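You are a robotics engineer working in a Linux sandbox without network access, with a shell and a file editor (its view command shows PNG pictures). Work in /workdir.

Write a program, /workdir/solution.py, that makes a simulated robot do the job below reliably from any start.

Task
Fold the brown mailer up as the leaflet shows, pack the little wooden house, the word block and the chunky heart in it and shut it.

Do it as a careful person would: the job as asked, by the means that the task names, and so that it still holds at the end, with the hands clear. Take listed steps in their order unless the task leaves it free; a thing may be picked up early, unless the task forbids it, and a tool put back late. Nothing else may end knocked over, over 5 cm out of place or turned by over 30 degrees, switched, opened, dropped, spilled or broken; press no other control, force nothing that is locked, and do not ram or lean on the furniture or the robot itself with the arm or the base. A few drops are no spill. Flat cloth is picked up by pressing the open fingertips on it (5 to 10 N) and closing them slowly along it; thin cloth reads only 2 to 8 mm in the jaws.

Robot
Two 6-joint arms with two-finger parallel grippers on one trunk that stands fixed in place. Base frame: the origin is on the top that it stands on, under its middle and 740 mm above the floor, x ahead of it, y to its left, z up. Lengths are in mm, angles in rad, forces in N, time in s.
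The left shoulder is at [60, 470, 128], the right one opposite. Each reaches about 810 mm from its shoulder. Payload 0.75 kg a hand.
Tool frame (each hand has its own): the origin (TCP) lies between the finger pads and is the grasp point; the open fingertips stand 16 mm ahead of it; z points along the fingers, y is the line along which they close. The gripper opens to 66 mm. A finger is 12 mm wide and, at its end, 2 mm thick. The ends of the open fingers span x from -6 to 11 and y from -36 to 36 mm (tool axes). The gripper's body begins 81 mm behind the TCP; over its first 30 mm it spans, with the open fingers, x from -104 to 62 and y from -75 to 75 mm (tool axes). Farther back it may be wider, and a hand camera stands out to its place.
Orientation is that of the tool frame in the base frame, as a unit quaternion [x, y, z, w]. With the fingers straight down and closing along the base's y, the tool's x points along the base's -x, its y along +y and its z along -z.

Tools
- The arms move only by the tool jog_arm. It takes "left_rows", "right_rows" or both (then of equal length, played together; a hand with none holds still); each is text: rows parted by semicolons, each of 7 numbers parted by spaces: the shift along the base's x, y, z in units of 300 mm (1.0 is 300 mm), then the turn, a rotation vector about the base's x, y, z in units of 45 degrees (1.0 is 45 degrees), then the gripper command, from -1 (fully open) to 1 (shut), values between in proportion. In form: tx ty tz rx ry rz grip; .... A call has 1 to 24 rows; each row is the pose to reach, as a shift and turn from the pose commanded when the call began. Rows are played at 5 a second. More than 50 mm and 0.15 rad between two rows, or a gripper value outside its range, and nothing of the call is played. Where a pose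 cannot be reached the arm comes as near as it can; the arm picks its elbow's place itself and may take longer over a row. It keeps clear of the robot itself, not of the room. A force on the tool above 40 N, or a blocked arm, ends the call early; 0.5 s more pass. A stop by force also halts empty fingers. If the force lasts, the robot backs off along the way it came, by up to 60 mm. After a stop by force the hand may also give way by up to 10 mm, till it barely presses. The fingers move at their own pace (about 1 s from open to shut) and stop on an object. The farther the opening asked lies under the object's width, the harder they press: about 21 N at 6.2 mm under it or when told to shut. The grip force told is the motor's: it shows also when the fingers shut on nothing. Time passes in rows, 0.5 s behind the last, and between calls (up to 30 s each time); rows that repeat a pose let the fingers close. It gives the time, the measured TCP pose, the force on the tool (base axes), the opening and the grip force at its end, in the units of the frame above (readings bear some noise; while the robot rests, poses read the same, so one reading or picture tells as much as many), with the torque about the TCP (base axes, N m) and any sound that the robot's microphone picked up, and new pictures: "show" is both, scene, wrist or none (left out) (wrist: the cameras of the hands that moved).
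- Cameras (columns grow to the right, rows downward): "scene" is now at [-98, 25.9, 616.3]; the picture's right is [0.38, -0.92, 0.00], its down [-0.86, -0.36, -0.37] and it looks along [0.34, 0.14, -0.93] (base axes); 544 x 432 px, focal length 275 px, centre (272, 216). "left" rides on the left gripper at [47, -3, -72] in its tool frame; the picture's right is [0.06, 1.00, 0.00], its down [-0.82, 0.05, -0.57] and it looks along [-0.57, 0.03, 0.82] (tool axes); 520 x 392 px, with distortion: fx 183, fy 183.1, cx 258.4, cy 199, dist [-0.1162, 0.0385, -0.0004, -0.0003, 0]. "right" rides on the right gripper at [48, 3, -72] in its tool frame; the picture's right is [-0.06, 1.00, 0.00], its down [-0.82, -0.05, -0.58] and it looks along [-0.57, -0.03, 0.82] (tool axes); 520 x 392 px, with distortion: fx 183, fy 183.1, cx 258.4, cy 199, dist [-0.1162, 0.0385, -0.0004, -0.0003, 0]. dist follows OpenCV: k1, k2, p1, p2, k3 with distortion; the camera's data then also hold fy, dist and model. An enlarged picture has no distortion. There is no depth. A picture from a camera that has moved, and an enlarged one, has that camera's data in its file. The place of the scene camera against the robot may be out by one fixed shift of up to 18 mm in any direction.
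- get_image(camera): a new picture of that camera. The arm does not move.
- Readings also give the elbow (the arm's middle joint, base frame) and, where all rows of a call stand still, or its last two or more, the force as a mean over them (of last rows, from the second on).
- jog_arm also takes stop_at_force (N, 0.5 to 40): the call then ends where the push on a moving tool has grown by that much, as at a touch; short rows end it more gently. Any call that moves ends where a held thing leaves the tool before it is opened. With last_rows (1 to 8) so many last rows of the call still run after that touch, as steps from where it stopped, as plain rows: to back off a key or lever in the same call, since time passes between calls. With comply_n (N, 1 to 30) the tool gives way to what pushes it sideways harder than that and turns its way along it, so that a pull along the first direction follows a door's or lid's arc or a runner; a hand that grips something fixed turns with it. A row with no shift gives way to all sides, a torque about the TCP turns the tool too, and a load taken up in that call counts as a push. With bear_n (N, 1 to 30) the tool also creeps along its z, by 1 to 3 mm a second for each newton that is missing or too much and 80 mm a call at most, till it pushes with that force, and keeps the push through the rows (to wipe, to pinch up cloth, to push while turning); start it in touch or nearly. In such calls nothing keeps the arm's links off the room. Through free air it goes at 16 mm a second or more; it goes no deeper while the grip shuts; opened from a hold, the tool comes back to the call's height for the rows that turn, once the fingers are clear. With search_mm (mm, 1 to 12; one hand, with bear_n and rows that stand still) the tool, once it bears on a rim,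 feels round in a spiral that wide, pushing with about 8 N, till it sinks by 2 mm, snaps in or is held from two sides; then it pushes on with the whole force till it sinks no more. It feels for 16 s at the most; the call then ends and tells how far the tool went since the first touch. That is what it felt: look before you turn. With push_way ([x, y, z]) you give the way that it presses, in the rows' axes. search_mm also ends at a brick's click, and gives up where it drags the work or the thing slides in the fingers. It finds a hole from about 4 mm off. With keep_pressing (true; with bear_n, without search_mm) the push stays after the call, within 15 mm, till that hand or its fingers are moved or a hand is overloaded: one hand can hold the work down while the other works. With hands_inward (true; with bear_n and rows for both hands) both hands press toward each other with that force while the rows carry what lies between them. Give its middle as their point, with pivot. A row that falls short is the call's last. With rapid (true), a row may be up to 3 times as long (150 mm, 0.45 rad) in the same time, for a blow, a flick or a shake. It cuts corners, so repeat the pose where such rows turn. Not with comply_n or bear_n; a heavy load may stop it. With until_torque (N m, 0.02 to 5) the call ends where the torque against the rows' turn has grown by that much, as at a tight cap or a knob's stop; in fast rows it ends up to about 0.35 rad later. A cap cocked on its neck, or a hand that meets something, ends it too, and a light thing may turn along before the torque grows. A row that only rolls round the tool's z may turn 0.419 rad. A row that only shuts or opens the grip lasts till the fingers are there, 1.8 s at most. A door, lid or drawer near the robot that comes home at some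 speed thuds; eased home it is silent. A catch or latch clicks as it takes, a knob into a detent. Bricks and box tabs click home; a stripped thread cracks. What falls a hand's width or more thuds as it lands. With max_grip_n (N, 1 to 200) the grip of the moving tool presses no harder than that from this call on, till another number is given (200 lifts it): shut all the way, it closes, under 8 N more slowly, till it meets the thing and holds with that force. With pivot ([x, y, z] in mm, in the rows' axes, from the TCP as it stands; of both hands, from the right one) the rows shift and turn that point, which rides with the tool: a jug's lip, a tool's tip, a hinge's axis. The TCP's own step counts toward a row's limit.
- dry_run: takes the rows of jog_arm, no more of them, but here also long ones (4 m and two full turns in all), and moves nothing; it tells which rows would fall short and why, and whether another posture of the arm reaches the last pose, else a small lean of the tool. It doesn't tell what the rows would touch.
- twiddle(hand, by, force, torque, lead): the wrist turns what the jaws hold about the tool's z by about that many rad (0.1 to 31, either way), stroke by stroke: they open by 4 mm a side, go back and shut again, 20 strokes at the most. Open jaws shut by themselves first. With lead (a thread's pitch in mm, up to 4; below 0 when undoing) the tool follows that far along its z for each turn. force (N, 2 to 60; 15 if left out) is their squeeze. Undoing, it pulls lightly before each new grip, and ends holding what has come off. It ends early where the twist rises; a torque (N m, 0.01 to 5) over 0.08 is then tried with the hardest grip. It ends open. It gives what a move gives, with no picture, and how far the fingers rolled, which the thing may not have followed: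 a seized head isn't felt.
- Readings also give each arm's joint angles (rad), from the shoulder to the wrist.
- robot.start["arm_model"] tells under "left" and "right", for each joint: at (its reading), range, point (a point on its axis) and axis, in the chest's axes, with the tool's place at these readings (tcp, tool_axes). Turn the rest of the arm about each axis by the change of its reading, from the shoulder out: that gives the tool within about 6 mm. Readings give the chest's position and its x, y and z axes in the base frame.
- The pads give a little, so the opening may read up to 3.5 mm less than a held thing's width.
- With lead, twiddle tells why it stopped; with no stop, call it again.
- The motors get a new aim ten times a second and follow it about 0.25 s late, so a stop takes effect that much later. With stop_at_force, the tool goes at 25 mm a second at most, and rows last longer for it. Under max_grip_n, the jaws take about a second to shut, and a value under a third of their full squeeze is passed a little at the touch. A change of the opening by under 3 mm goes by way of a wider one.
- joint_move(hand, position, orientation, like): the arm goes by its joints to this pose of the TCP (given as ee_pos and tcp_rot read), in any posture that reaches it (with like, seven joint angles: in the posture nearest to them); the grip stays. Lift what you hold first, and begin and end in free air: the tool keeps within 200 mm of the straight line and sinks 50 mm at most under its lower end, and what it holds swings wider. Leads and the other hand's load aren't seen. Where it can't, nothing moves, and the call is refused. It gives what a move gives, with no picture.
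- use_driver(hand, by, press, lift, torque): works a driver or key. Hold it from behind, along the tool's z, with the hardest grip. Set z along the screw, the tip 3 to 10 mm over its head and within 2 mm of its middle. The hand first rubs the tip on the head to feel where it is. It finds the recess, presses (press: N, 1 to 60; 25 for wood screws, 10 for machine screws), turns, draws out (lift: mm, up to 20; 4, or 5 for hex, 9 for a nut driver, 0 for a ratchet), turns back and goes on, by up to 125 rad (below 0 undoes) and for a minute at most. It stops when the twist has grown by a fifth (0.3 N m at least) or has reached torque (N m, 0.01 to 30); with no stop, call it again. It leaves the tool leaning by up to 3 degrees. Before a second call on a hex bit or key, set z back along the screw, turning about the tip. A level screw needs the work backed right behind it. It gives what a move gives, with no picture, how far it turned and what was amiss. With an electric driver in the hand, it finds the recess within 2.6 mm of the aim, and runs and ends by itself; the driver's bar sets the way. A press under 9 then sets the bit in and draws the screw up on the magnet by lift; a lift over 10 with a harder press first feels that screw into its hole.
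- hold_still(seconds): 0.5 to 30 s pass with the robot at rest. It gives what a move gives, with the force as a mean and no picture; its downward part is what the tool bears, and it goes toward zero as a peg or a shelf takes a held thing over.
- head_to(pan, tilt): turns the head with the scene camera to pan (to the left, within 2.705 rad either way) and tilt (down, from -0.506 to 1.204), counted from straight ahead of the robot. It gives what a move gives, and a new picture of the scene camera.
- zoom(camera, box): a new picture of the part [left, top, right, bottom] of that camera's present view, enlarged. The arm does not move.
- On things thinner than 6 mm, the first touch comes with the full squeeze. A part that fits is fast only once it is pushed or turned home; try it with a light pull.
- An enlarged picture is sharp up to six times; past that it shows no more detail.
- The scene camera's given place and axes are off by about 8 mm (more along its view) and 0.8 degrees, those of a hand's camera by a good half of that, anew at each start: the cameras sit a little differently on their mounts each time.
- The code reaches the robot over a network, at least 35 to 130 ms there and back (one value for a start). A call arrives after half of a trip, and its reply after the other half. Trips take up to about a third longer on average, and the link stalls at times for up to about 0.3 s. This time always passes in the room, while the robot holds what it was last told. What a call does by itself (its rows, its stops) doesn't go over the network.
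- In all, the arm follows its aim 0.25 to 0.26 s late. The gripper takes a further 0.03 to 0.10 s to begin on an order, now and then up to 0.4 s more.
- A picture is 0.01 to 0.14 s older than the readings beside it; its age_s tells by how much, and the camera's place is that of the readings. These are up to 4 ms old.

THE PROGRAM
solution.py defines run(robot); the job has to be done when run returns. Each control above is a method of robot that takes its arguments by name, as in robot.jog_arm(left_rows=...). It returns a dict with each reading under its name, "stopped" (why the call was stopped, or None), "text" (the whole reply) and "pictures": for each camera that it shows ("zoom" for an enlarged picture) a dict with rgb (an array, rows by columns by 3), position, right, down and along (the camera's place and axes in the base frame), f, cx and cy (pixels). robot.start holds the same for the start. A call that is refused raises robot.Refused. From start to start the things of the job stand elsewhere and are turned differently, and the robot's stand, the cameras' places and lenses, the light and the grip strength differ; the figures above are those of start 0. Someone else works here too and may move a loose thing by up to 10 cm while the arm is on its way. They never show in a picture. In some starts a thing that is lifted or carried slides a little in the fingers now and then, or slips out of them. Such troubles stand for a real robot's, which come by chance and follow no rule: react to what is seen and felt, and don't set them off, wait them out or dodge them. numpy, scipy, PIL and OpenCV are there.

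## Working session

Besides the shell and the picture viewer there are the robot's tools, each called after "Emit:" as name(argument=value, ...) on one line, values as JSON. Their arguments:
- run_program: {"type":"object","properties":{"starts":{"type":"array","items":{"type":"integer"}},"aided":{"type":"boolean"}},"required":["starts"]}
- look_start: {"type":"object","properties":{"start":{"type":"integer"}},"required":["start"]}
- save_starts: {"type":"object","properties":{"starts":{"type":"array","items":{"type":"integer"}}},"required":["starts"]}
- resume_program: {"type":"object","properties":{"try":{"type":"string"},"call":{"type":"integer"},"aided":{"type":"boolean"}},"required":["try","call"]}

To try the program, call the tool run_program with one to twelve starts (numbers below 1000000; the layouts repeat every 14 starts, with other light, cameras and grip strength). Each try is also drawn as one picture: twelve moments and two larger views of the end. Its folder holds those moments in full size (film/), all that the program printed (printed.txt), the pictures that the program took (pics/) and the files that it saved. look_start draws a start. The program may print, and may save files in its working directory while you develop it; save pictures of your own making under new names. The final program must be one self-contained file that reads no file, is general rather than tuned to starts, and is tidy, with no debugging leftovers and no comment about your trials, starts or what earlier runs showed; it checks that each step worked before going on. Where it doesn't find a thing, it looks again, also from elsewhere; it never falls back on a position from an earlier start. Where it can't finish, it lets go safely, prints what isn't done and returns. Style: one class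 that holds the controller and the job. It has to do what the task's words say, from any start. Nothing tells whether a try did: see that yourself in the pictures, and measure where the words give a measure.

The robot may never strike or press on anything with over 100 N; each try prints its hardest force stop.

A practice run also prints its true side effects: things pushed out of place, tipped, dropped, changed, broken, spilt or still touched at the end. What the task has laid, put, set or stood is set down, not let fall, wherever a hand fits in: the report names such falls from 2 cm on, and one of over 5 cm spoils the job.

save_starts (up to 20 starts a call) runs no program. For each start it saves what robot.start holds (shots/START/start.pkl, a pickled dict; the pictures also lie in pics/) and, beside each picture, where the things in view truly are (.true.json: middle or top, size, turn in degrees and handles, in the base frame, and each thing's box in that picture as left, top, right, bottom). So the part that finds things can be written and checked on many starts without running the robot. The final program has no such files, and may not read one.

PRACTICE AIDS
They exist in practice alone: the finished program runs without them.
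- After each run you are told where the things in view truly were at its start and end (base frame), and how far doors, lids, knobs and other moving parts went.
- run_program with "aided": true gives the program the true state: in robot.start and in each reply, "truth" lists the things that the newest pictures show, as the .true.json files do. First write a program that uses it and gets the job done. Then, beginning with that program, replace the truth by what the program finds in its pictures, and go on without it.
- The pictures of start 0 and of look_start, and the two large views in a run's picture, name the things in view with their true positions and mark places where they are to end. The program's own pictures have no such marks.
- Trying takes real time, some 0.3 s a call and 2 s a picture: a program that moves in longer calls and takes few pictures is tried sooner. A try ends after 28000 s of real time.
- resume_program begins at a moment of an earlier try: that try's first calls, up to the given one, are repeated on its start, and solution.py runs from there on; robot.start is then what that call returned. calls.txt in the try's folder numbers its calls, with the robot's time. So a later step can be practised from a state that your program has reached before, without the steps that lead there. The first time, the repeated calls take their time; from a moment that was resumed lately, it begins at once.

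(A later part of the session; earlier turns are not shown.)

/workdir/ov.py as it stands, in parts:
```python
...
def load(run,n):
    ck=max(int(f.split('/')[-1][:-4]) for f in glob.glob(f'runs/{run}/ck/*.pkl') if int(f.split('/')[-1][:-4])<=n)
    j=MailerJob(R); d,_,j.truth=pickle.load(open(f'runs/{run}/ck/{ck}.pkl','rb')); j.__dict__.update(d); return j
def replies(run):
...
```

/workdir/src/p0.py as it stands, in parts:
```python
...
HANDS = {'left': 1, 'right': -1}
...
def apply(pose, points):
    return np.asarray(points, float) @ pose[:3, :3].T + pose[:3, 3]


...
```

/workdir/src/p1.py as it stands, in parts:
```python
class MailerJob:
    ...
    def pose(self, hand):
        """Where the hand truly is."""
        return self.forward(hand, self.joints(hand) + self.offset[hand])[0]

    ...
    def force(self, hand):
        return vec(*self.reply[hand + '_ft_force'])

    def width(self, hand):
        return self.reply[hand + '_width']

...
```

```bash
cd /workdir && cat src/p6.py src/dev.py src/x.py lg.sh
```

```text
    # The job

    def withdraw(self):
        """Frees the hands from whatever they were at, the last to come first, and parks them."""
        for hand in self.busy[::-1]:
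            for tried in range(4):
                if hand in self.busy:
                    if tried:
                        self.trail[hand] = [(self.goal(hand) @ rigid((0, 0, -30)), self.opening[hand])]
                    with contextlib.suppress(Failed):
                        (self.let_go if hand in self.pinch else self.retrace)(hand)

    def attempt(self, step, *arguments):
        try:
            step(*arguments)
        except Failed as reason:
            print(f'{step.__name__} broke off: {reason}')
            self.withdraw()

    def leans_out(self, wall, step):
        """Whether a wall has yet to be pushed over. Once it has stood upright, a pinch sets it so again."""
        return self.angles[wall] < 70 or self.highest[wall] < 87 - 3 * self.tries[step]

    def box_steps(self):
        """What is left of the box, in the leaflet's order: the step, the hands for its tries, and how far it may bend creases."""
        angles, (near, far) = self.angles, self.hands_from_tray()
        either = (far, far, near, far, near)
        eared = {end: max(angles['ear', side, end] for side in SIDES) > 30 for end in (FRONT, BACK)}
        closer = sorted(HANDS, key=lambda hand: np.linalg.norm(self.at(0, -200, 0) - self.model[hand]['point'][1]))
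        if angles[FRONT_WALL] < 8:
            yield self.scoop_front, (closer[0], *closer) * 4, {FRONT_WALL: 28}
        if self.leans_out(FRONT_WALL, 'bend_front') and not eared[FRONT]:
            yield self.bend_front, (closer[0], *closer) * 2, {FRONT_WALL: 112}
        if angles[BACK_WALL] < 47:
            yield self.raise_back, either, {BACK_WALL: 112}
        if self.leans_out(BACK_WALL, 'bend_back') and not eared[BACK]:
            yield self.bend_back, either, {BACK_WALL: 112}
        for end, fold in ((BACK, self.fold_back_ear), (FRONT, self.fold_front_ear)):
            for hand in (near, far):
                side = self.side_of(hand)
                if angles['ear', side, end] < 68 and angles['outer', side] < 35:
                    yield fold, (hand,) * 5, {}
        for hand in (near, far):
            side = self.side_of(hand)
            if angles['outer', side] < 35:
                yield self.raise_side, (hand,) * 5, {('outer', side): 90}
            elif not self.locked(side):
                yield self.lock_side, (hand,) * 5, {('outer', side): 90}
            elif not self.tries['seat_side', hand]:
                yield self.seat_side, (hand,), {('outer', side): 90}

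    def lid_steps(self):
        """What is left of shutting the lid."""
        angles, (near, far) = self.angles, self.hands_from_tray()
        either = (far, far, near, far, near)
        shut = angles['lid'] + angles[BACK_WALL] - 90
        if shut < 65:
            if angles['tuck'] < 48:
                yield self.crease_tuck, either, {'lid': 100, 'tuck': 125}
            for hand in (far, near):
                if angles['wing', self.side_of(hand)] < 83:
                    yield self.fold_wing, (hand,) * 4, {('wing', self.side_of(hand)): 115}
            yield self.tuck_in, either, {'lid': 100, 'tuck': 125}
        elif shut < 87 or not self.tries['press_lid']:
            yield self.press_lid, either, {'lid': 100}

    def rehearse(self, place, step, *arguments):
        """How hard a step would be with the mailer at a place. A copy of the controller goes through it without the robot."""
        double = copy.deepcopy(self, {id(self.robot): None})
        double.place, double.hardest = place, 2 - self.mast_gap(place) / 15
        double.follow = double.send = double.dwell = double.park = double.leave = lambda *_: None
        double.joints, double.route = double.wanted.get, lambda hand, near: near
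        with contextlib.suppress(Failed):
            getattr(double, step.__name__)(*arguments)
        return double.hardest

    def ablest(self, place, step, hands, *arguments):
        """The first of the hands for which a step is easy, or else the one for which it is least hard, and how hard it is."""
        costs = {}
        for hand in dict.fromkeys(hands):
            if min(costs.values(), default=np.inf) > EASY:
                costs[hand] = self.rehearse(place, step, hand, *arguments)
        return min(costs.items(), key=lambda choice: choice[1])

    def stations(self):
        """Places at which the mailer might be worked on, the likeliest first."""
        usual, seen = self.usual_place(), []
        if self.angles[FRONT_WALL] < 60:
            usual = vec(*self.place[:2, 3], math.degrees(heading(self.place)))
            yield self.place
        offsets = itertools.product((0, 30, -50, -100), range(-120, 121, 40), (0, 20, -20))
        for offset in sorted(offsets, key=lambda offset: np.linalg.norm(np.divide(offset, (60, 50, 12)))):
            place = self.good_place(usual + offset)
            for choice in (self.place, place) if self.apart(self.place, place) < 28 else (place,):
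                if all(self.apart(choice, other) > 15 for other in seen):
                    seen.append(choice)
                    yield choice

    def arrange(self, step, hands, places):
        """What to do for a step: the step itself with one of the hands, or first a move to a place where it is easier."""
        best, least = (step, hands[0]), np.inf
        move = self.drag_blank if self.angles[FRONT_WALL] < 60 else self.move_mailer
        for rank, place in enumerate(places):
            hand, cost = self.ablest(place, step, hands)
            choice = (step, hand)
            if place is not self.place and cost < least:
                hand, effort = self.ablest(self.place, move, self.hands_from_tray()[::-1], place)
                choice, cost = (move, hand, place), max(cost, effort - 0.3)
            if cost + rank / 100 < least:
                best, least = choice, cost + rank / 100
            if least < EASY + rank / 100:
                break
        return best

    def work_through(self, steps):
        """Does the first step that is left and looks at what came of it, until none is left."""
        moves = 0
        while (task := next(steps(), None)):
            step, hands, changed = task
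            key = step.__name__ if len(set(hands)) > 1 else (step.__name__, hands[0])
            before = (self.place, dict(self.angles))
            if self.tries[key] == len(hands):
                raise Failed(f'{step.__name__} did not succeed')
            places = self.stations() if moves < 4 and self.angles['lid'] < 20 else [self.place]
            action = self.arrange(step, hands[self.tries[key]:], places)
            self.attempt(*action)
            if action[0] == step:
                self.tries[key] += 1
                moves = 0
            else:
                moves, changed = moves + 1, {FRONT_WALL: 112} if self.angles[FRONT_WALL] > 60 else {}
            self.look(changed, before)
            self.highest |= self.angles

    def run(self):
        stages = {'find the mailer': self.calibrate, 'find the tray': lambda: self.survey(self.corrected(('scene', self.view, self.view))),
                  'fold the box': lambda: self.work_through(self.box_steps), 'pack the things': self.pack_things,
                  'shut the lid': lambda: self.work_through(self.lid_steps)}
        for done, stage in enumerate(stages.values()):
            try:
                stage()
            except (Failed, self.robot.Refused) as reason:
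                self.withdraw()
                print(f'Stopped, as {reason}. Not done: {", ".join(list(stages)[done:])}.')
                return
        print('The mailer is folded, packed and shut.')

import pickle, os
np.set_printoptions(precision=1, suppress=True, linewidth=220)
NAMES={'front wall':('wall',-1),'back wall':('wall',1),'lid':'lid','tuck flap':'tuck'}
for _n,_s in (('left',-1),('right',1)):
    NAMES.update({f'{_n} outer wall':('outer',_s),f'{_n} wall top':('top',_s),f'{_n} inner wall':('inner',_s),f'{_n} front ear':('ear',_s,-1),f'{_n} back ear':('ear',_s,1),f'{_n} lid wing':('wing',_s)})
def short(n):
    if isinstance(n,str): return n
    if n[0]=='wall': return 'FW' if n[1]<0 else 'BW'
    return n[0][0]+('+' if n[1]>0 else '-')+('' if len(n)<3 else 'f' if n[2]<0 else 'b')
import time
def L(*a): print(*a,file=open('log.txt','a'))
def fmt(A,lim=2.5): return ' '.join(f'{short(k)}={v:.0f}' for k,v in sorted(A.items(),key=lambda kv:short(kv[0])) if abs(v)>lim)
class Proxy:
    def __init__(s,r): s._r=r; s.n=0; s.start=r.start; s.Refused=r.Refused; s.truth={}; s.fresh=[]; s.take(r.start)
    def take(s,rep):
        if rep.get('truth'):
            new=[t['name'].replace('brown mailer ','') for t in rep['truth']]; s.fresh=s.fresh+new
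            s.truth.update(zip(new,rep['truth']))
    def __getattr__(s,k):
        def f(**kw):
            s.n+=1
            try: rep=getattr(s._r,k)(**kw)
            except s.Refused as e: L('   REFUSED',s.n,k,str(e)[:300]); raise
            open('replies.txt','a').write(f'--- {s.n} {k} {kw}\n'+rep['text']+'\n')
            if rep.get('pictures'): s.take(rep)
            for l in rep['text'].split('\n'):
                if not l.startswith(('stops so far','clock','left_','right_','chest','head pan','left joints allow','right joints allow')) and k in('jog_arm','joint_move','hold_still'): L('   >>',s.n,l[:150])
            return rep
        return f
class Dev(MailerJob):
    log=[]; gauge=None; only=(); verbose=1; last={}
    def __init__(s,robot):
        s.robot=Proxy(robot); s.t0=time.time()
        if 'scene' in robot.start.get('pictures',{}) and robot.start['clock']<1: super().__init__(s.robot)
    def save(s,tag=None):
        os.makedirs('ck',exist_ok=True)
        pickle.dump(({k:v for k,v in s.__dict__.items() if k not in('robot','log','t0','verbose')},s.robot.n,s.robot.truth),open(f'ck/{tag or s.robot.n}.pkl','wb'))
    def load(s,path):
        d,s.robot.n,s.robot.truth=pickle.load(open(f'/workdir/runs/{path}.pkl','rb')); s.__dict__.update(d)
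    def true_place(s):
        T=s.robot.truth; t=T['brown mailer']; yaw=np.radians(t['yaw']); P=rigid((*t['centre'][:2],0),UP*yaw)
        W={'front wall':(0,-52.5),'back wall':(0,52.5),'left outer wall':(-90.7,0),'right outer wall':(90.7,0)}
        ks=[k for k in W if k in s.robot.fresh]
        if len(ks)>1:
            a=np.array([W[k] for k in ks]+[(0,0)]); b=np.array([T[k]['pivot'][:2] for k in ks]+[t['centre'][:2]])
            r=least_squares(lambda x:np.r_[(a@rigid(rotvec=UP*x[2])[:2,:2].T+x[:2]-b).ravel(),(x[2]-yaw)*57],[*t['centre'][:2],yaw]).x
            P=rigid((r[0],r[1],0),UP*r[2])
        return P
    def true_angles(s): return {NAMES[k]:t['now'] for k,t in s.robot.truth.items() if k in NAMES and k in s.robot.fresh}
    def calibrate(s):
        super().calibrate()
        if s.robot.truth: s.gauge=s.place@np.linalg.inv(s.true_place()); e=between(s.true_place(),s.place); L('gauge',e[:3],np.degrees(e[5]).round(1))
    def adjust(s,m): r=super().adjust(m); L('adjust',len(m),round(r,2)); return r
    def scene_shot(s,*a):
        s.robot.fresh=[]; s.shot=super().scene_shot(*a); return s.shot
    def peek(s,tag=''):
        if s.gauge is None: return
        s.scene_shot(s.at(0,25,50),195); e=between(s.place,s.gauge@s.true_place()); t=s.robot.truth['brown mailer']
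        A={k:v for k,v in s.true_angles().items() if abs(v-s.last.get(k,0))>2.5}
        L(f"   #{s.robot.n} {tag}: moved {(s.place[:3,:3].T@e[:3])[:2]} {np.degrees(e[5]):.1f}"+(f" tilt{t['tilt']}" if t['tilt'] else ''),fmt(A,-1))
    def dwell(s,*a):
        super().dwell(*a)
        if s.verbose: s.peek('dwell')
    def arrive(s,hand,*a):
        super().arrive(hand,*a)
        if s.verbose>1: s.peek('arrived'); s.show(hand)
    def arrange(s,step,hands,places):
        t=time.time(); s.count=0; r=super().arrange(step,hands,places)
        if s.count>3: L(f'   arranged {step.__name__}: {s.count} rehearsals {time.time()-t:.0f}s',r[0].__name__,r[1],*[(p[:2,3].round(),round(np.degrees(heading(p)))) for p in r[2:]])
        return r
    def rehearse(s,*a): s.count+=1; return super().rehearse(*a)
    def easiest(s,hand,*paths,**k):
        if s.robot is None: return super().easiest(hand,*paths,**k)
        try: p=super().easiest(hand,*paths,**k)
        except Failed:
            L('   unreachable',hand,[(round(min(9,s.posture(hand,[x@turn(UP,h) for x in p])[0]),1),round(s.clearance(hand,[x@turn(UP,h) for x in p],k.get('angles')))) for p in paths[:4] for h in (0,np.pi)]); raise
        a,b=s.posture(hand,p)[0],s.clearance(hand,p[:k.get('until')],k.get('angles'),k.get('beside'))
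        if a>0.95 or b<4: L(f'   tight {hand} {a:.1f}/{b:.0f}')
        return p
    def look(s,changed={},before=None):
        guess=(s.place.copy(),dict(s.angles)); t=time.time(); share=-1
        try: share=super().look(changed,before); return share
        finally:
            line=f"  #{s.robot.n} SEEN {share:.2f} {time.time()-t:.0f}s {s.place[:2,3].round()} {np.degrees(heading(s.place)):.0f} "+fmt({k:v for k,v in s.angles.items() if abs(v-(before or guess)[1][k])>2.5 or k in changed},-1); P=A=None
            if s.gauge is not None:
                P=s.gauge@s.true_place(); A=s.true_angles(); e=between(P,s.place); s.last={**s.last,**A}
                line+=f" | ERR {e[:2].round()} {np.degrees(e[5]):.0f} "+fmt({k:s.angles[k]-v for k,v in A.items() if short(k)[0] not in 'ti' or k=='tuck' or abs(s.angles[k]-v)>15},3.5)+''.join(f' {short(k)}:{v:.0f}' for k,v in A.items() if short(k)[:2] in('t+','t-') and ('outer',k[1]) in changed)
            L(line); cam=dict(s.corrected(s.shot)); s.log.append((s.robot.n,cam,P,A,guess,before,changed)); s.save()
    def attempt(s,step,*a):
        L(f"{step.__name__} {a[0]} #{s.robot.n} t={s.reply['clock']:.0f} real={time.time()-s.t0:.0f}")
        def wrapped(*a):
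            try: step(*a)
            except Failed as e: L('   FAILED',s.robot.n,str(e)[:100]); s.peek('failed'); s.show(*s.busy); raise
        wrapped.__name__=step.__name__
        super().attempt(wrapped,*a)
    def locate(s,shot,name,middle,reach,**k):
        sc,p=super().locate(shot,name,middle,reach,**k); t=s.robot.truth.get(name)
        if sc>0.55 and reach!=150 or shot[0]!='scene': L('   locate',name[-5:],reach,round(sc,2),(p[:3,3] if reach!=80 else apply(np.linalg.inv(s.place),p[:3,3])).round(),round(np.degrees(heading(p))),'' if t is None or s.gauge is None else f"err {(p[:3,3]-UP*8-apply(s.gauge,t['centre'])).round()} tilt{t.get('tilt')}")
        return sc,p
    def show(s,*hands):
        for h in hands:
            I=np.linalg.inv(s.place); e=between(s.goal(h),s.pose(h))
            L(f'    {h[0]} tip',apply(I,s.pose(h)[:3,3]),'err',I[:3,:3]@e[:3],'F',I[:3,:3]@s.force(h),'w',s.width(h),'q',np.degrees(s.joints(h)).round().astype(int))
def run(robot):
    j=Dev(robot)
    try: experiment(j)
    except Failed as e: print('FAILED',e); L('FAILED',e); j.peek('failed'); j.show(*HANDS)
    finally:
        L(f"end #{j.robot.n} t={j.reply['clock']:.0f} real={time.time()-j.t0:.0f}")
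        if j.log: pickle.dump(j.log,open('log.pkl','wb'))
BW,FW=('wall',1),('wall',-1)

def experiment(j):
    j.run()
#!/bin/bash
# lg.sh RUN from-pattern [n]
cut -c1-190 runs/$1/log.txt | sed 's/(the readings.*//' | grep -v FAILED | awk -v p="$2" '$0~p{f=1} f' | head -${3:-40}
```

```bash
cd /workdir && ./lg.sh 061_start34 "" 70; for k in 28 31 32 33 35 36 37 38 39 40 41; do echo == $k; grep -A6 "^scoop_front" runs/061_start$k/log.txt | grep -E "scoop|SEEN|tip|dwell|failed" | cut -c1-150; done
```

```text
adjust 16 0.44
gauge [-1.9  2.   0. ] -0.0
scoop_front right #57 t=86 real=75
   >> 67 left hand out of reach, approached as far as the arm can: row 3 (row 3: the arm would meet the other arm; short by 5.0 mm and 0.017 rad)
   >> 67 right hand out of reach, approached as far as the arm can: row 3 (row 3: the arm would meet the other arm; short by 8.0 mm and 0.017 rad)
   #68 failed: moved [1.9 1.6] 0.7 
    l tip [ 23.8 -12.3   2.8] err [0. 0. 0.] F [-0.9  9.4 14.6] w 0.0 q [  68   22  109   21   20 -117]
    r tip [ 53.7 -95.8  11.5] err [0. 0. 0.] F [ -3.  -13.7   1.1] w 37.8 q [ 53  56  44  28  89 -16]
  #77 SEEN 0.97 1s [218. -24.] 97 FW=0 | ERR [-0. -0.] 0 
scoop_front right #77 t=126 real=111
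   >> 87 stopped in row 8 (right hand): the force on the tool passed its limit at 40 N 
   #88 failed: moved [ 1.9 -3.9] 0.3 
    l tip [ 27.  -16.2   2.7] err [0. 0. 0.] F [4.9 2.3 3.1] w 0.0 q [ 67  21 111  20  18  67]
    r tip [  53.9 -103.     6.2] err [0. 0. 0.] F [-1.6  1.  -0.9] w 54.1 q [ 50  53  55  38  78 -10]
  #97 SEEN 0.96 1s [222. -22.] 97 FW=0 | ERR [ 0. -0.] 0 
scoop_front right #97 t=161 real=141
   >> 108 stopped in row 9 (right hand): the force on the tool passed its limit at 40 N 
   #109 failed: moved [ 2.1 -0.9] -0.1 FW=4
    l tip [ 26.8 -12.5   2.7] err [0. 0. 0.] F [3.6 1.1 4.3] w 0.0 q [ 66  21 111  21  19  64]
    r tip [  54.2 -101.4    9.5] err [0. 0. 0.] F [-3.5  2.2 -1.3] w 40.6 q [50 53 53 38 78 -9]
  #118 SEEN 0.98 2s [222. -21.] 97 FW=1 | ERR [-0. -0.] 0 
scoop_front left #118 t=199 real=178
   >> 130 stopped in row 8 (left hand): the force on the tool passed its limit at 40 N 
   #131 failed: moved [-3.3 -2.9] -0.8 
    r tip [ 17.5 -14.1   3.2] err [0. 0. 0.] F [-2.6  1.7  5.1] w 0.2 q [ 64  22 108  33  24  38]
    l tip [ 45.3 -90.9   1.4] err [0. 0. 0.] F [-5.  -5.5 -4.5] w 45.2 q [ 47  56  49  33 100 -36]
  #140 SEEN 0.96 1s [226. -23.] 96 FW=1 | ERR [-0. -0.] 0 
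scoop_front right #140 t=234 real=209
   >> 151 stopped in row 6 (right hand): the force on the tool passed its limit at 40 N 
   #152 failed: moved [ 0.  -0.8] -0.2 
    l tip [ 24.7 -13.1   2.8] err [0. 0. 0.] F [4.1 2.  3.5] w 0.2 q [  66   21  110   22   18 -117]
    r tip [ 56.3 -96.6   0.2] err [0. 0. 0.] F [ 1.4 -2.3 -1. ] w 41.5 q [ 50  54  54  39  77 -10]
  #161 SEEN 0.96 1s [226. -23.] 96 FW=2 | ERR [ 0. -0.] 0 
scoop_front left #161 t=273 real=242
   >> 172 stopped in row 8 (left hand): the force on the tool passed its limit at 40 N 
   #173 failed: moved [-2.7 -5.8] -0.9 
    r tip [ 18.7 -17.    3.4] err [0. 0. 0.] F [-5.6  0.6  5.8] w 0.0 q [ 64  22 108  33  24  37]
    l tip [ 42.8 -86.1  -0.9] err [0. 0. 0.] F [ 3.7  1.4 -2.6] w 44.8 q [ 47  59  45  34 102 -35]
  #182 SEEN 0.95 1s [232. -25.] 96 FW=1 | ERR [-0. -0.] 0 
scoop_front right #182 t=307 real=272
   >> 198 stopped in row 7 (right hand): the force on the tool passed its limit at 40 N 
   #199 failed: moved [3.7 6.2] 0.3 FW=7
    l tip [ 28.7 -14.9   2.8] err [0. 0. 0.] F [2.6 2.3 2.7] w 0.0 q [  64   22  109   24   21 -122]
    r tip [ 58.1 -90.2   7.2] err [0. 0. 0.] F [-5.   5.2 -0.8] w 38.7 q [50 53 54 38 78 -9]
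  #208 SEEN 0.98 2s [226. -22.] 96 FW=1 | ERR [-0. -0.] 0 
scoop_front right #208 t=352 real=310
   >> 223 stopped in row 4 (right hand): the force on the tool passed its limit at 40 N 
   #224 failed: moved [3.3 3.2] -0.4 
    l tip [ 27.6 -13.9   2.8] err [0. 0. 0.] F [2.2 1.5 1.9] w 0.0 q [  66   21  110   20   20 -117]
    r tip [ 52.6 -96.8   5.6] err [0. 0. 0.] F [-2.5  3.  -0.8] w 38.9 q [ 50  52  56  39  77 -10]
  #233 SEEN 0.98 2s [222. -20.] 96 FW=1 | ERR [-0. -0.] -0 
scoop_front right #233 t=394 real=350
   >> 249 stopped in row 5 (right hand): the force on the tool passed its limit at 40 N 
   #250 failed: moved [ 2.2 -1.2] -0.4 FW=4
    l tip [ 25.2 -15.3   2.6] err [0. 0. 0.] F [3.3 1.4 3.1] w 0.0 q [ 65  21 111  26  19  58]
    r tip [ 54.1 -99.4   7.7] err [0. 0. 0.] F [-2.5 -0.4 -0.5] w 42.7 q [51 53 55 38 77 -9]
  #259 SEEN 0.97 1s [223. -17.] 96 FW=1 | ERR [-0.  0.] 0 
scoop_front left #259 t=434 real=381
   >> 270 stopped in row 6 (left hand): the force on the tool passed its limit at 40 N 
   #271 failed: moved [-2.9 -4.5] -0.4 
    r tip [ 17.5 -15.3   3.2] err [0. 0. 0.] F [-3.   1.3  5.3] w 0.0 q [ 64  23 107  32  25  39]
    l tip [ 42.2 -88.9   2.9] err [0. 0. 0.] F [-1.1 -1.2  1.2] w 54.2 q [ 47  58  46  33 102 -36]
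  #280 SEEN 0.96 2s [227. -20.] 95 FW=1 | ERR [ 0. -0.] 0 
scoop_front right #280 t=467 real=409
   >> 296 stopped in row 6 (right hand): the force on the tool passed its limit at 40 N 
   #297 failed: moved [2.7 5.6] -0.4 
    l tip [ 26.6 -12.8   2.9] err [0. 0. 0.] F [1.9 1.3 2.8] w 0.1 q [  65   21  111   23   19 -121]
    r tip [ 54.3 -94.5   6.7] err [0. 0. 0.] F [-3.7  3.6 -0.2] w 39.5 q [50 53 55 38 77 -9]
  #306 SEEN 0.98 1s [221. -18.] 95 FW=1 | ERR [-0.  0.] -0 
scoop_front left #306 t=511 real=440
== 28
scoop_front right #54 t=81 real=67
   #68 dwell: moved [3.2 2.7] -0.9 FW=38
  #76 SEEN 0.95 2s [147. -36.] 81 FW=16 | ERR [-0. -0.] 0 
   #93 dwell: moved [1.9 1.6] -0.7 FW=151 e+f=-46 e-f=-46
  #101 SEEN 0.93 3s [145. -33.] 80 FW=89 e+f=-23 e-f=-23 | ERR [-0. -0.] -0 
== 31
scoop_front right #54 t=80 real=65
   #67 dwell: moved [ 3.9 -1.1] 2.2 
  #75 SEEN 0.91 2s [ 164. -123.] 103 FW=-0 | ERR [-0.  0.] -0 
scoop_front right #75 t=126 real=109
   #87 dwell: moved [2.3 4.4] 1.3 
  #95 SEEN 0.92 1s [ 163. -118.] 103 FW=-0 | ERR [-0.  0.] -0 
scoop_front left #95 t=165 real=145
   #109 dwell: moved [-1.1  2.7] 1.6 FW=44
  #119 SEEN 0.91 2s [ 165. -122.] 104 FW=17 | ERR [ 1. -0.] -0 
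   #133 dwell: moved [1.7 2. ] -0.7 FW=146 e+f=-28 e-f=-28
  #141 SEEN 0.91 4s [ 163. -119.] 104 FW=85 e+f=-12 e-f=-12 | ERR [ 0. -0.] -0 
== 32
scoop_front right #57 t=89 real=77
   #75 dwell: moved [3.9 9.7] -1.6 FW=6
  #83 SEEN 0.98 2s [195. -41.] 81 FW=6 w-=4 | ERR [-1.  0.] -0 
scoop_front right #83 t=135 real=114
   #97 dwell: moved [ 1.8 -2.1] -0.3 FW=48
  #105 SEEN 0.96 2s [203. -37.] 82 FW=22 | ERR [-0.  0.] -0 
   #116 dwell: moved [0.2 3. ] -1.9 FW=143 e+f=-18 e-f=-18
  #124 SEEN 0.92 5s [201. -35.] 80 FW=85 e+f=-7 e-f=-7 | ERR [0. 0.] 0 
== 33
scoop_front right #54 t=78 real=62
   #65 failed: moved [1.1 5.7] -1.3 
    l tip [-10.2 -10.5   3.9] err [0. 0. 0.] F [-1.1 -1.8  1.2] w 0.2 q [64 27 99 41 40 11]
    r tip [-23.7 -90.9  15.1] err [0. 0. 0.] F [ 0.3 -0.3  0. ] w 36.0 q [ 45  34  90  38  77 -34]
  #74 SEEN 0.92 1s [196.  -4.] 59 FW=-0 | ERR [-0.  0.] -0 
scoop_front right #74 t=110 real=91
   #88 failed: moved [1.2 4.6] -0.9 
    l tip [ -7.3 -11.5   2.8] err [0. 0. 0.] F [2.  2.6 2.6] w 0.2 q [ 64  27 100  41  39  10]
    r tip [-23.1 -89.9  17.5] err [0. 0. 0.] F [-0.2 -0.   0.4] w 36.1 q [ 46  33  92  38  76 -33]
  #97 SEEN 0.91 1s [192.  -1.] 58 FW=1 | ERR [-0.  0.] -0 
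scoop_front left #97 t=141 real=124
   #112 dwell: moved [-1.8  1.1] 2.3 
  #120 SEEN 0.92 1s [192.  -4.] 60 FW=0 | ERR [-0.  0.] 0 
scoop_front right #120 t=188 real=167
   #135 dwell: moved [1.2 4.7] -1.1 FW=35
  #143 SEEN 0.89 1s [191.   1.] 59 FW=13 | ERR [-0.  0.] -0 
   #160 dwell: moved [0.7 1.4] -0.2 FW=148 e+f=-31 e-f=-31
  #170 SEEN 0.91 3s [191.   4.] 59 FW=82 e+f=-15 e-f=-14 | ERR [ 0. -0.] 0 
== 35
scoop_front right #54 t=78 real=69
   #66 dwell: moved [2.5 3.8] -1.2 FW=36
  #74 SEEN 0.89 1s [ 141. -138.] 78 FW=13 | ERR [ 0. -0.] 0 
   #85 dwell: moved [0.7 1.3] -0.7 FW=151 e+f=-44 e-f=-44
  #93 SEEN 0.88 3s [ 140. -135.] 78 FW=80 e+f=-22 e-f=-21 | ERR [ 0. -0.] 0 
== 36
scoop_front right #54 t=82 real=66
   #64 failed: moved [2.6 7.8] -0.9 
    l tip [ -7.7 -13.8   4. ] err [0. 0. 0.] F [-0.1 -0.2  0.8] w 0.2 q [72 33 89 31 36 30]
    r tip [-21.  -86.5  13.5] err [0. 0. 0.] F [-1.8  1.   0. ] w 36.0 q [ 46  26 104  36  71 -41]
  #73 SEEN 0.96 1s [151. -68.] 66 FW=-0 lid=3 w-=3 | ERR [-0.  0.] -0 
scoop_front right #95 t=166 real=137
   #107 dwell: moved [ 2.7 11.8] -2.3 
  #115 SEEN 0.95 1s [139. -52.] 62 FW=2 | ERR [-0.  0.] -0 
scoop_front left #115 t=202 real=174
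   #130 dwell: moved [-2.3  9.3] 1.8 FW=44
  #138 SEEN 0.90 2s [131. -52.] 63 FW=18 | ERR [0. 0.] -0 
   #154 dwell: moved [0.3 1.2] 0.2 FW=146 e+f=-28 e-f=-28
  #162 SEEN 0.88 3s [130. -49.] 63 FW=87 e+f=-13 e-f=-13 | ERR [0. 0.] -0 
== 37
scoop_front left #54 t=82 real=66
   #69 dwell: moved [-1.2  1.5] 0.9 FW=37
  #77 SEEN 0.92 2s [194. -41.] 124 FW=14 | ERR [ 0. -0.] -0 
   #97 dwell: moved [-0.9  0.9] 0.2 FW=148 e+f=-33 e-f=-33
  #107 SEEN 0.91 5s [193. -44.] 124 FW=88 e+f=-16 e-f=-16 | ERR [0. 0.] -0 
== 38
scoop_front left #97 t=259 real=550
   #112 failed: moved [3.4 8.7] -1.9 
    r tip [ -5.5 -18.3   5.8] err [0. 0. 0.] F [ 4.8 -1.4  5. ] w 0.0 q [ 86  43  71  11  38 -28]
    l tip [-22.  -89.3  14.2] err [0. 0. 0.] F [ 1.7 -1.1  0.2] w 35.8 q [ 121   20  115  -35   75 -127]
  #122 SEEN 0.94 1s [117. 153.] -84 FW=0 | ERR [-1. -0.] 0 
scoop_front left #172 t=492 real=972
   #187 dwell: moved [3.  0.1] -1.2 FW=4
  #196 SEEN 0.95 2s [108. 150.] -83 FW=7 | ERR [-0. -0.] 0 
   arranged scoop_front: 159 rehearsals 160s drag_blank left (array([113., 148.]), -65)
  #209 SEEN 0.94 3s [108. 153.] -82  | ERR [-1. -0.] 0 
   arranged scoop_front: 150 rehearsals 153s drag_blank left (array([113., 148.]), -65)
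scoop_front right #245 t=728 real=1644
   #252 failed: moved [0.5 0.7] -0.2 FW=4
    l tip [ 10.2 -11.2   2.4] err [-0.5 -0.  -0.1] F [ 7.8 -0.6 14.3] w 0.2 q [ 83  -2 143   4  15  79]
    r tip [ 60.1 -39.  149.1] err [0. 0. 0.] F [10.8 -0.3 -2.2] w 36.0 q [ 98  53  21 -28 106  -2]
scoop_front left #309 t=922 real=1860
   #325 dwell: moved [-0.2 -2.8] -1.0 tilt2 FW=35 o+=3
  #334 SEEN 0.93 1s [103. 149.] -79 FW=0 e+f=14 e-f=13 | ERR [-1. -1.] 0 e-f=12
   arranged scoop_front: 119 rehearsals 79s drag_blank left (array([113., 148.]), -65)
  #344 SEEN 0.96 2s [106. 157.] -78 FW=16 e+f=-0 e-f=1 | ERR [-1. -1.] 0 
scoop_front left #378 t=1136 real=2171
   #394 dwell: moved [ 0.5 -9. ] -0.5 tilt4 FW=35 e+b=3 o+=4
  #403 SEEN 0.92 1s [ 94. 153.] -77 FW=0 | ERR [-1. -0.] 0 e-f=12
   arranged scoop_front: 146 rehearsals 114s drag_blank left (array([113., 148.]), -65)
  #413 SEEN 0.93 3s [105. 154.] -74 e+f=5 e-f=10 | ERR [-1. -0.] 0 e-f=9
   arranged scoop_front: 32 rehearsals 17s drag_blank left (array([113., 148.]), -65)
== 39
scoop_front right #54 t=81 real=69
   #69 dwell: moved [7.2 7.4] -2.5 FW=3
  #77 SEEN 0.98 2s [ 206. -109.] 62 FW=3 | ERR [-0.  0.] 0 
scoop_front right #77 t=123 real=105
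   #94 dwell: moved [ 6.2 -5. ] -1.0 FW=52
  #102 SEEN 0.93 2s [ 216. -103.] 62 FW=25 e+f=5 | ERR [-0. -0.] -0 e+f=4
   #117 dwell: moved [1.2 2. ] -0.8 FW=147 e+f=-29 e-f=-29
  #127 SEEN 0.98 3s [215. -99.] 61 FW=81 e+f=-14 e-f=-14 | ERR [ 0. -0.] 0 
== 40
scoop_front right #54 t=79 real=69
   #65 failed: moved [-0.1  1.1] 0.6 
    l tip [ 23.5 -12.4   2.4] err [0. 0. 0.] F [ 4.   5.7 28. ] w 0.0 q [ 77  31  86   1  48 -83]
    r tip [ 47.3 -91.1  11.6] err [0. 0. 0.] F [  3.  -16.4   0.3] w 37.6 q [ 60  58  41  21 105 -51]
  #74 SEEN 0.83 2s [174. -69.] 108 FW=1 | ERR [-0.  0.] -0 
scoop_front right #74 t=118 real=109
   #88 dwell: moved [0.6 8.8] 3.4 FW=38
  #98 SEEN 0.85 1s [168. -69.] 111 FW=15 | ERR [-0.  0.] 0 
   #115 dwell: moved [ 0.2 -0.4] 0.2 FW=150 e+f=-39 e-f=-39
  #125 SEEN 0.83 5s [168. -71.] 111 FW=89 e+f=-19 e-f=-19 | ERR [-0.  0.] -0 
== 41
scoop_front left #54 t=84 real=72
   #69 dwell: moved [-2.5 12.6] 1.8 FW=11
  #77 SEEN 0.86 1s [139. -70.] 110 FW=10 | ERR [ 0. -0.] 0 
   #89 dwell: moved [1.7 0.5] -0.3 FW=147 e+f=-29 e-f=-29
  #97 SEEN 0.86 5s [138. -67.] 110 FW=85 e+f=-14 e-f=-14 | ERR [ 0. -0.] -0 
```

```bash
cd /workdir && cat tr.py; python3 - <<'E'
import re
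def show(run,a,b):
    t=open(f'runs/{run}/replies.txt').read().split('\n--- ')
    for blk in t:
        m=re.match(r'(?:--- )?(\d+) ',blk)
        if m and a<=int(m[1])<=b:
            ls=blk.split('\n')
            print(ls[0][:100], ls[0].count(';')+1,'rows')
            for l in ls[1:]:
                if re.match(r'(left|right)_(ee_pos|ft_force|width|wrist_t)|stopped|heard',l): print('   ',l[:140])
show('061_start34',83,87)
E
```

```text
"""tr.py RUN from to hand: tip path in the mailer's frame, least gap over the rows"""
import sys,ast
from ov import *
np.set_printoptions(precision=0,suppress=True,linewidth=200)
def fine(j,h,P,q,w):
    fr=np.array(list(j.frames().values()))[EDGE_PANEL]; pts=np.einsum('nij,nj->ni',fr[:,:3,:3],EDGE_POINT-UP*1.5)+fr[:,:3,3]
    loc=apply(np.linalg.inv(P),pts); out=[]
    boxes=list(HAND_BOXES)+[((-14,14),(w/2+1,w/2+15),(-66,-30)),((-14,14),(-w/2-15,-w/2-1),(-66,-30))]
    for k,b in enumerate(boxes):
        b=np.array(b,float); d=np.abs(loc-b.mean(1))-(b[:,1]-b[:,0])/2; d=np.linalg.norm(np.maximum(d,0),axis=1)+np.minimum(d.max(1),0)
        out.append((round(d.min()),k,list(PANELS)[EDGE_PANEL[d.argmin()]]))
    a,b=j.forward(h,q)[2][[2,4]]; t=np.clip((pts-a)@(b-a)/((b-a)@(b-a)),0,1); d=np.linalg.norm(pts-a-t[:,None]*(b-a),axis=1)-40
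    out.append((round(d.min()),'arm',list(PANELS)[EDGE_PANEL[d.argmin()]]))
    return min(out,key=lambda x:x[0])
run,a,b,h=sys.argv[1],int(sys.argv[2]),int(sys.argv[3]),sys.argv[4]
j=load(run,a); Rp=replies(run); I=np.linalg.inv(j.place)
m=a-1
while h+'_ee_pos' not in Rp[m]: m-=1
j.reply=Rp[m]
for n in range(a,b+1):
    if h+'_ee_pos' not in Rp.get(n,{}): continue
    kw=ast.literal_eval(Rp[n]['head'].split(' ',2)[2]); P0=j.pose(h)@rigid((0,0,-16)); q=j.joints(h)+j.offset[h]; j.reply=Rp[n]
    if h+'_rows' in kw:
        gs=[]
        for i,r in enumerate(kw[h+'_rows'].split(';')):
            r=np.array(r.split(),float); P=shifted(P0,r[:3]*300,r[3:6]*np.pi/4)@rigid((0,0,16)); q=j.inverse(h,P,q); gs.append((fine(j,h,P,q,33*(1-r[6])),i,apply(I,P[:3,3])))
        P=I@j.pose(h)
        print(n,len(gs),'tip',P[:3,3],'z',(P[:3,2]*100),'F',I[:3,:3]@j.force(h),'w',j.width(h),'min',*min(gs,key=lambda g:g[0][0]))
83 jog_arm {'right_rows': '-0.02766 0.01893 0.00754 0.02741 -0.02989 -0.00438 -0.09091;-0.05281 0.04 7 rows
    left_ee_pos: [229.9, 8.6, 15.6]
    left_ft_force: [3.5, -6.7, 12.7]
    left_wrist_torque: [-0.29, -0.09, 0.08]
    left_width: 0.0
    right_ee_pos: [326.2, 36.0, 26.4]
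    right_ft_force: [2.2, 2.2, 1.6]
    right_wrist_torque: [-0.11, 0.03, 0.07]
    right_width: 36.0
84 jog_arm {'right_rows': '0.00016 -0.00618 -0.02624 -0.01661 -0.00576 0.00244 -0.09091;0.00009 -0.0 3 rows
    left_ee_pos: [229.9, 8.7, 15.6]
    left_ft_force: [2.8, -5.9, 12.8]
    left_wrist_torque: [-0.32, -0.09, 0.09]
    left_width: 0.0
    right_ee_pos: [324.8, 34.6, 12.4]
    right_ft_force: [0.7, 0.7, 1.8]
    right_wrist_torque: [-0.01, 0.11, 0.05]
    right_width: 36.0
85 jog_arm {'right_rows': '-0.02765 0.01142 0.03146 0.01547 -0.00860 0.01970 -0.09091;-0.03166 0.014 3 rows
    left_ee_pos: [229.8, 8.8, 15.6]
    left_ft_force: [2.7, -5.6, 12.1]
    left_wrist_torque: [-0.29, -0.05, 0.05]
    left_width: 0.0
    right_ee_pos: [323.9, 33.9, 12.1]
    right_ft_force: [16.4, 13.2, -1.2]
    right_wrist_torque: [0.01, -0.15, 0.13]
    right_width: 36.6
86 jog_arm {'right_rows': '-0.03703 0.00764 -0.01984 -0.01193 0.02284 0.02619 -0.09091;-0.07417 0.01 5 rows
    left_ee_pos: [233.0, 12.0, 15.7]
    left_ft_force: [-7.4, -0.1, 17.9]
    left_wrist_torque: [-0.3, 0.29, -0.14]
    left_width: 0.0
    right_ee_pos: [323.2, 34.3, 12.6]
    right_ft_force: [21.5, 0.8, 2.7]
    right_wrist_torque: [0.13, -0.73, 0.07]
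    right_width: 37.9
87 jog_arm {'right_rows': '0.00386 0.01848 0.03773 0.02662 0.00771 -0.00560 -0.09091;0.00520 0.01715 15 rows
    left_ee_pos: [233.4, 12.4, 15.8]
    left_ft_force: [-2.9, 4.6, 3.1]
    left_wrist_torque: [-0.18, -0.03, 0.02]
    left_width: 0.0
    right_ee_pos: [321.3, 35.2, 13.6]
    right_ft_force: [-0.8, -1.7, -0.9]
    right_wrist_torque: [-0.01, 0.01, -0.05]
    right_width: 54.1
    stopped in row 8 (right hand): the force on the tool passed its limit at 40 N (the readings are from after the stop); the commanded pose is 
```

View /workdir/runs/061_start34/film.png

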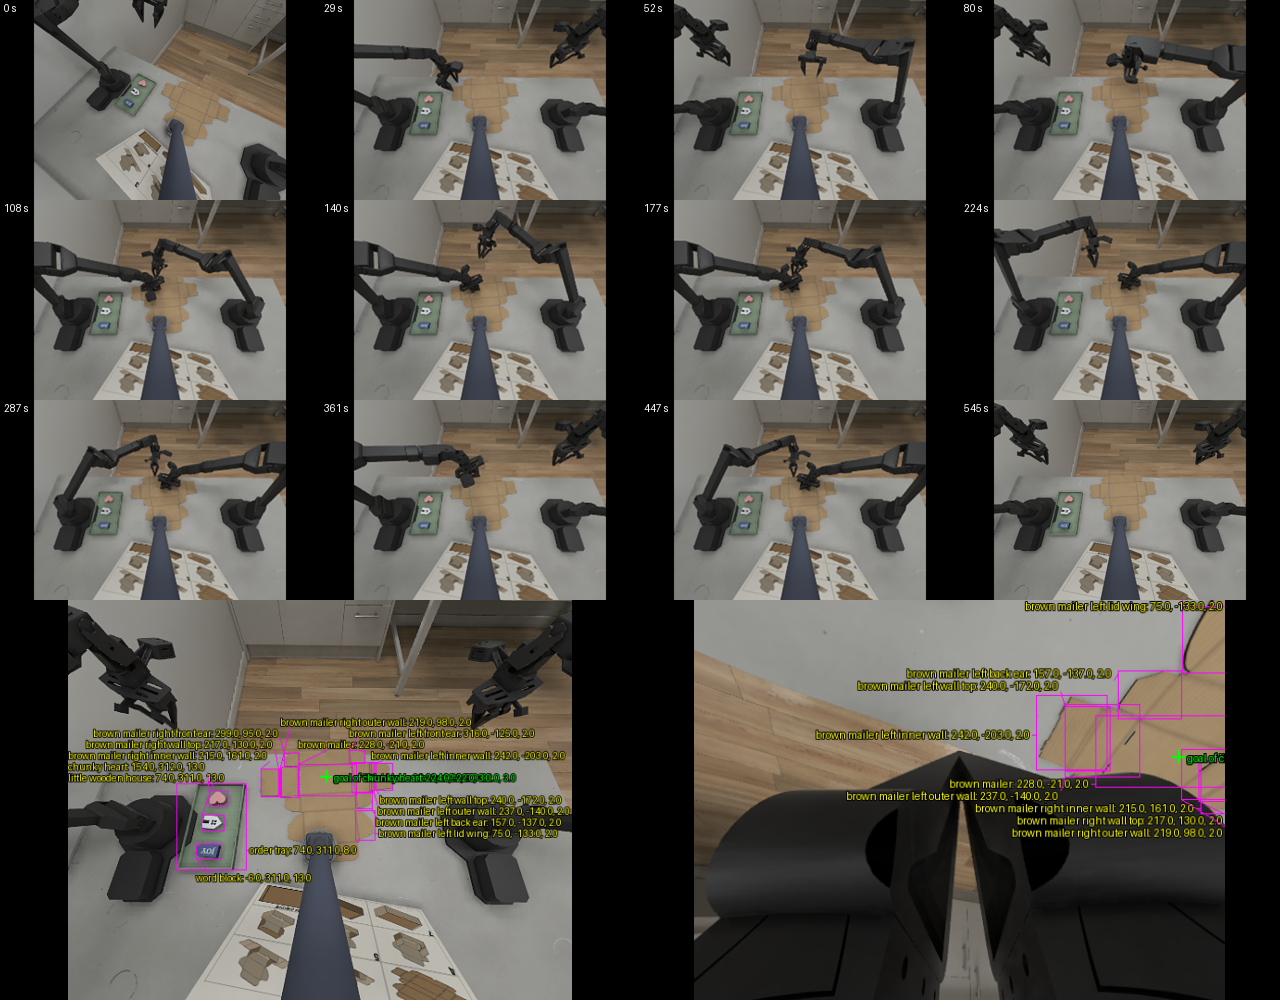

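```bash
cd /workdir && cat > rs.py <<'E'
"""rs.py RUN a b: tips and forces of both hands in the mailer's frame"""
import sys,ast
from ov import *
np.set_printoptions(precision=1,suppress=True,linewidth=200)
run,a,b=sys.argv[1],int(sys.argv[2]),int(sys.argv[3])
j=load(run,a); Rp=replies(run); I=np.linalg.inv(j.place)
for n in range(a,b+1):
    if 'left_ee_pos' not in Rp.get(n,{}): continue
    j.reply=Rp[n]; head=Rp[n]['head']
    print(n,head.split(' ')[1][:6],''.join(h[0] for h in HANDS if h+'_rows' in head),head.count(';')+1,' | '.join(f"{h[0]} {apply(I,j.pose(h)[:3,3])} F{I[:3,:3]@j.force(h)} w{j.width(h)}" for h in HANDS if j.pose(h)[2,3]<150), Rp[n].get('stop',''))
E
cat ov.py | head -40; python3 rs.py 061_start33 55 66; python3 rs.py 061_start33 120 136;  python3 rs.py 061_start36 55 65;
```

```text
"""ov.py RUN call pic : overlay hand model on a picture, print gaps along the calls"""
import sys,pickle,glob,json,re,numpy as np,cv2
from solution import *
class R:
    start=pickle.load(open('/workdir/shots/2/start.pkl','rb'))
    class Refused(Exception): pass
def load(run,n):
    ck=max(int(f.split('/')[-1][:-4]) for f in glob.glob(f'runs/{run}/ck/*.pkl') if int(f.split('/')[-1][:-4])<=n)
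    j=MailerJob(R); d,_,j.truth=pickle.load(open(f'runs/{run}/ck/{ck}.pkl','rb')); j.__dict__.update(d); return j
def replies(run):
    out={}
    for b in open(f'runs/{run}/replies.txt').read().split('--- ')[1:]:
        n=int(b.split()[0]); d={'head':b.split('\n')[0]}
        for l in b.split('\n')[1:]:
            m=re.match(r'((?:left|right)_[a-z_ ]+): (.*)',l)
            if m:
                try: d[m[1]]=json.loads(m[2])
                except Exception: pass
        out[n]=d
    return out
def draw(im,cam,pts,col,k):
    uv=(project(cam,np.array(pts))*k).astype(int)
    for a,b in zip(uv[::2],uv[1::2]): cv2.line(im,tuple(a),tuple(b),col,1,cv2.LINE_AA)
def box_lines(box):
    c=np.array(list(itertools.product(*box)),float); return [c[i] for a in range(8) for b in range(a) if bin(a^b).count('1')==1 for i in (a,b)]
def picture(j,run,pic,k=2):
    f=f'runs/{run}/pics/{pic}'; c=json.load(open(f+'.json')); c={a:np.array(b) if isinstance(b,list) else b for a,b in c.items()}
    c=j.corrected(('scene',c,j.view)); im=cv2.resize(cv2.imread(f+'.png'),None,fx=k,fy=k,interpolation=cv2.INTER_CUBIC)
    im=(255*(im/255.)**0.6).astype(np.uint8)
    return im,c
if __name__=='__main__':
    run,n,pic=sys.argv[1],int(sys.argv[2]),sys.argv[3]
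    j=load(run,n); Rp=replies(run); 
    while 'left_ee_pos' not in Rp[n]: n-=1
    j.reply=Rp[n]; im,c=picture(j,run,pic)
    for h in HANDS:
        for box in HAND_BOXES: draw(im,c,apply(j.pose(h),box_lines(box)),(0,255,0),2)
        q=j.joints(h)+j.offset[h]; p=j.forward(h,q)[2]; draw(im,c,[p[2],p[4]],(255,255,0),2)
    cv2.imwrite('v/a.png',im)
121 jog_ar l 11 l [-10.9 -12.1 129.1] F[ 3.6  5.6 -1.3] w0.2 
122 jog_ar l 6 l [-11.  -12.1  11.6] F[-0.7 -0.8  2.1] w0.2 
123 jog_ar l 4 l [-11.1 -11.3   2.4] F[ 1.2 -1.3  6. ] w0.2 
124 jog_ar l 3 l [-11.1 -11.2   2. ] F[-6.3 -6.7 13.8] w0.2 
125 jog_ar r 8 l [-11. -11.   2.] F[-7.7 -7.5 13.9] w0.2 | r [ -23.1 -104.4  130.8] F[-7.6  2.  -1.4] w35.9 
126 jog_ar r 6 l [-10.8 -11.    2. ] F[-6.1 -7.8 14.6] w0.2 | r [ -23.4 -101.9   19.9] F[ 1.5 -1.1  2. ] w35.9 
127 jog_ar r 1 l [-10.7 -11.    2.1] F[-6.4 -7.7 14.2] w0.2 | r [ -23.  -101.5   16.9] F[-7.1  2.6  1.3] w35.9 
128 jog_ar r 1 l [-10.6 -11.    2.1] F[-6.6 -7.2 14.2] w0.2 | r [ -20.5 -102.3   18.7] F[-6.1  2.4 -0.7] w35.9 
129 jog_ar r 1 l [-10.7 -10.9   2.1] F[-5.4 -7.  14.9] w0.2 | r [ -20.6 -103.6   19.1] F[ 2.3 -0.5 -0.4] w35.9 
130 jog_ar r 3 l [-10.6 -10.8   2.1] F[-6.  -6.8 14.3] w0.2 | r [ -22.  -105.    13.5] F[-2.  -2.9 12.3] w35.2 
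131 jog_ar r 3 l [-10.5 -10.8   2.1] F[-5.4 -6.4 14.6] w0.2 | r [-22.3 -95.2  13.5] F[ 6.4 -5.4 -0.3] w36.1 
132 jog_ar lr 5 l [ -9.6 -10.4   2.2] F[-4.6  7.7 17.9] w0.2 | r [-23.4 -92.1  14.4] F[  0.8 -18.7   2.3] w38.0 
133 jog_ar r 15 l [ -8.6 -10.5   1.7] F[-4.1  7.  18.6] w0.2 | r [-24.8 -78.7  46.6] F[ -1.7 -11.2  -1.3] w36.9 
134 hold_s  1 l [ -8.6 -10.5   1.7] F[-3.2  8.3 18.2] w0.2 | r [-24.4 -78.1  47.5] F[ -1.  -11.1  -0.2] w37.1 
136 jog_ar r 4 l [ -7.3 -12.3   2. ] F[-3.8  6.7 16.2] w0.2 | r [ -23.1 -112.3   60.6] F[-5.4  2.4 -2.1] w35.7 Traceback (most recent call last):
  File "/workdir/rs.py", line 6, in <module>
    j=load(run,a); Rp=replies(run); I=np.linalg.inv(j.place)
  File "/workdir/ov.py", line 8, in load
    ck=max(int(f.split('/')[-1][:-4]) for f in glob.glob(f'runs/{run}/ck/*.pkl') if int(f.split('/')[-1][:-4])<=n)
ValueError: max() iterable argument is empty
Traceback (most recent call last):
  File "/workdir/rs.py", line 6, in <module>
    j=load(run,a); Rp=replies(run); I=np.linalg.inv(j.place)
  File "/workdir/ov.py", line 8, in load
    ck=max(int(f.split('/')[-1][:-4]) for f in glob.glob(f'runs/{run}/ck/*.pkl') if int(f.split('/')[-1][:-4])<=n)
ValueError: max() iterable argument is empty
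```

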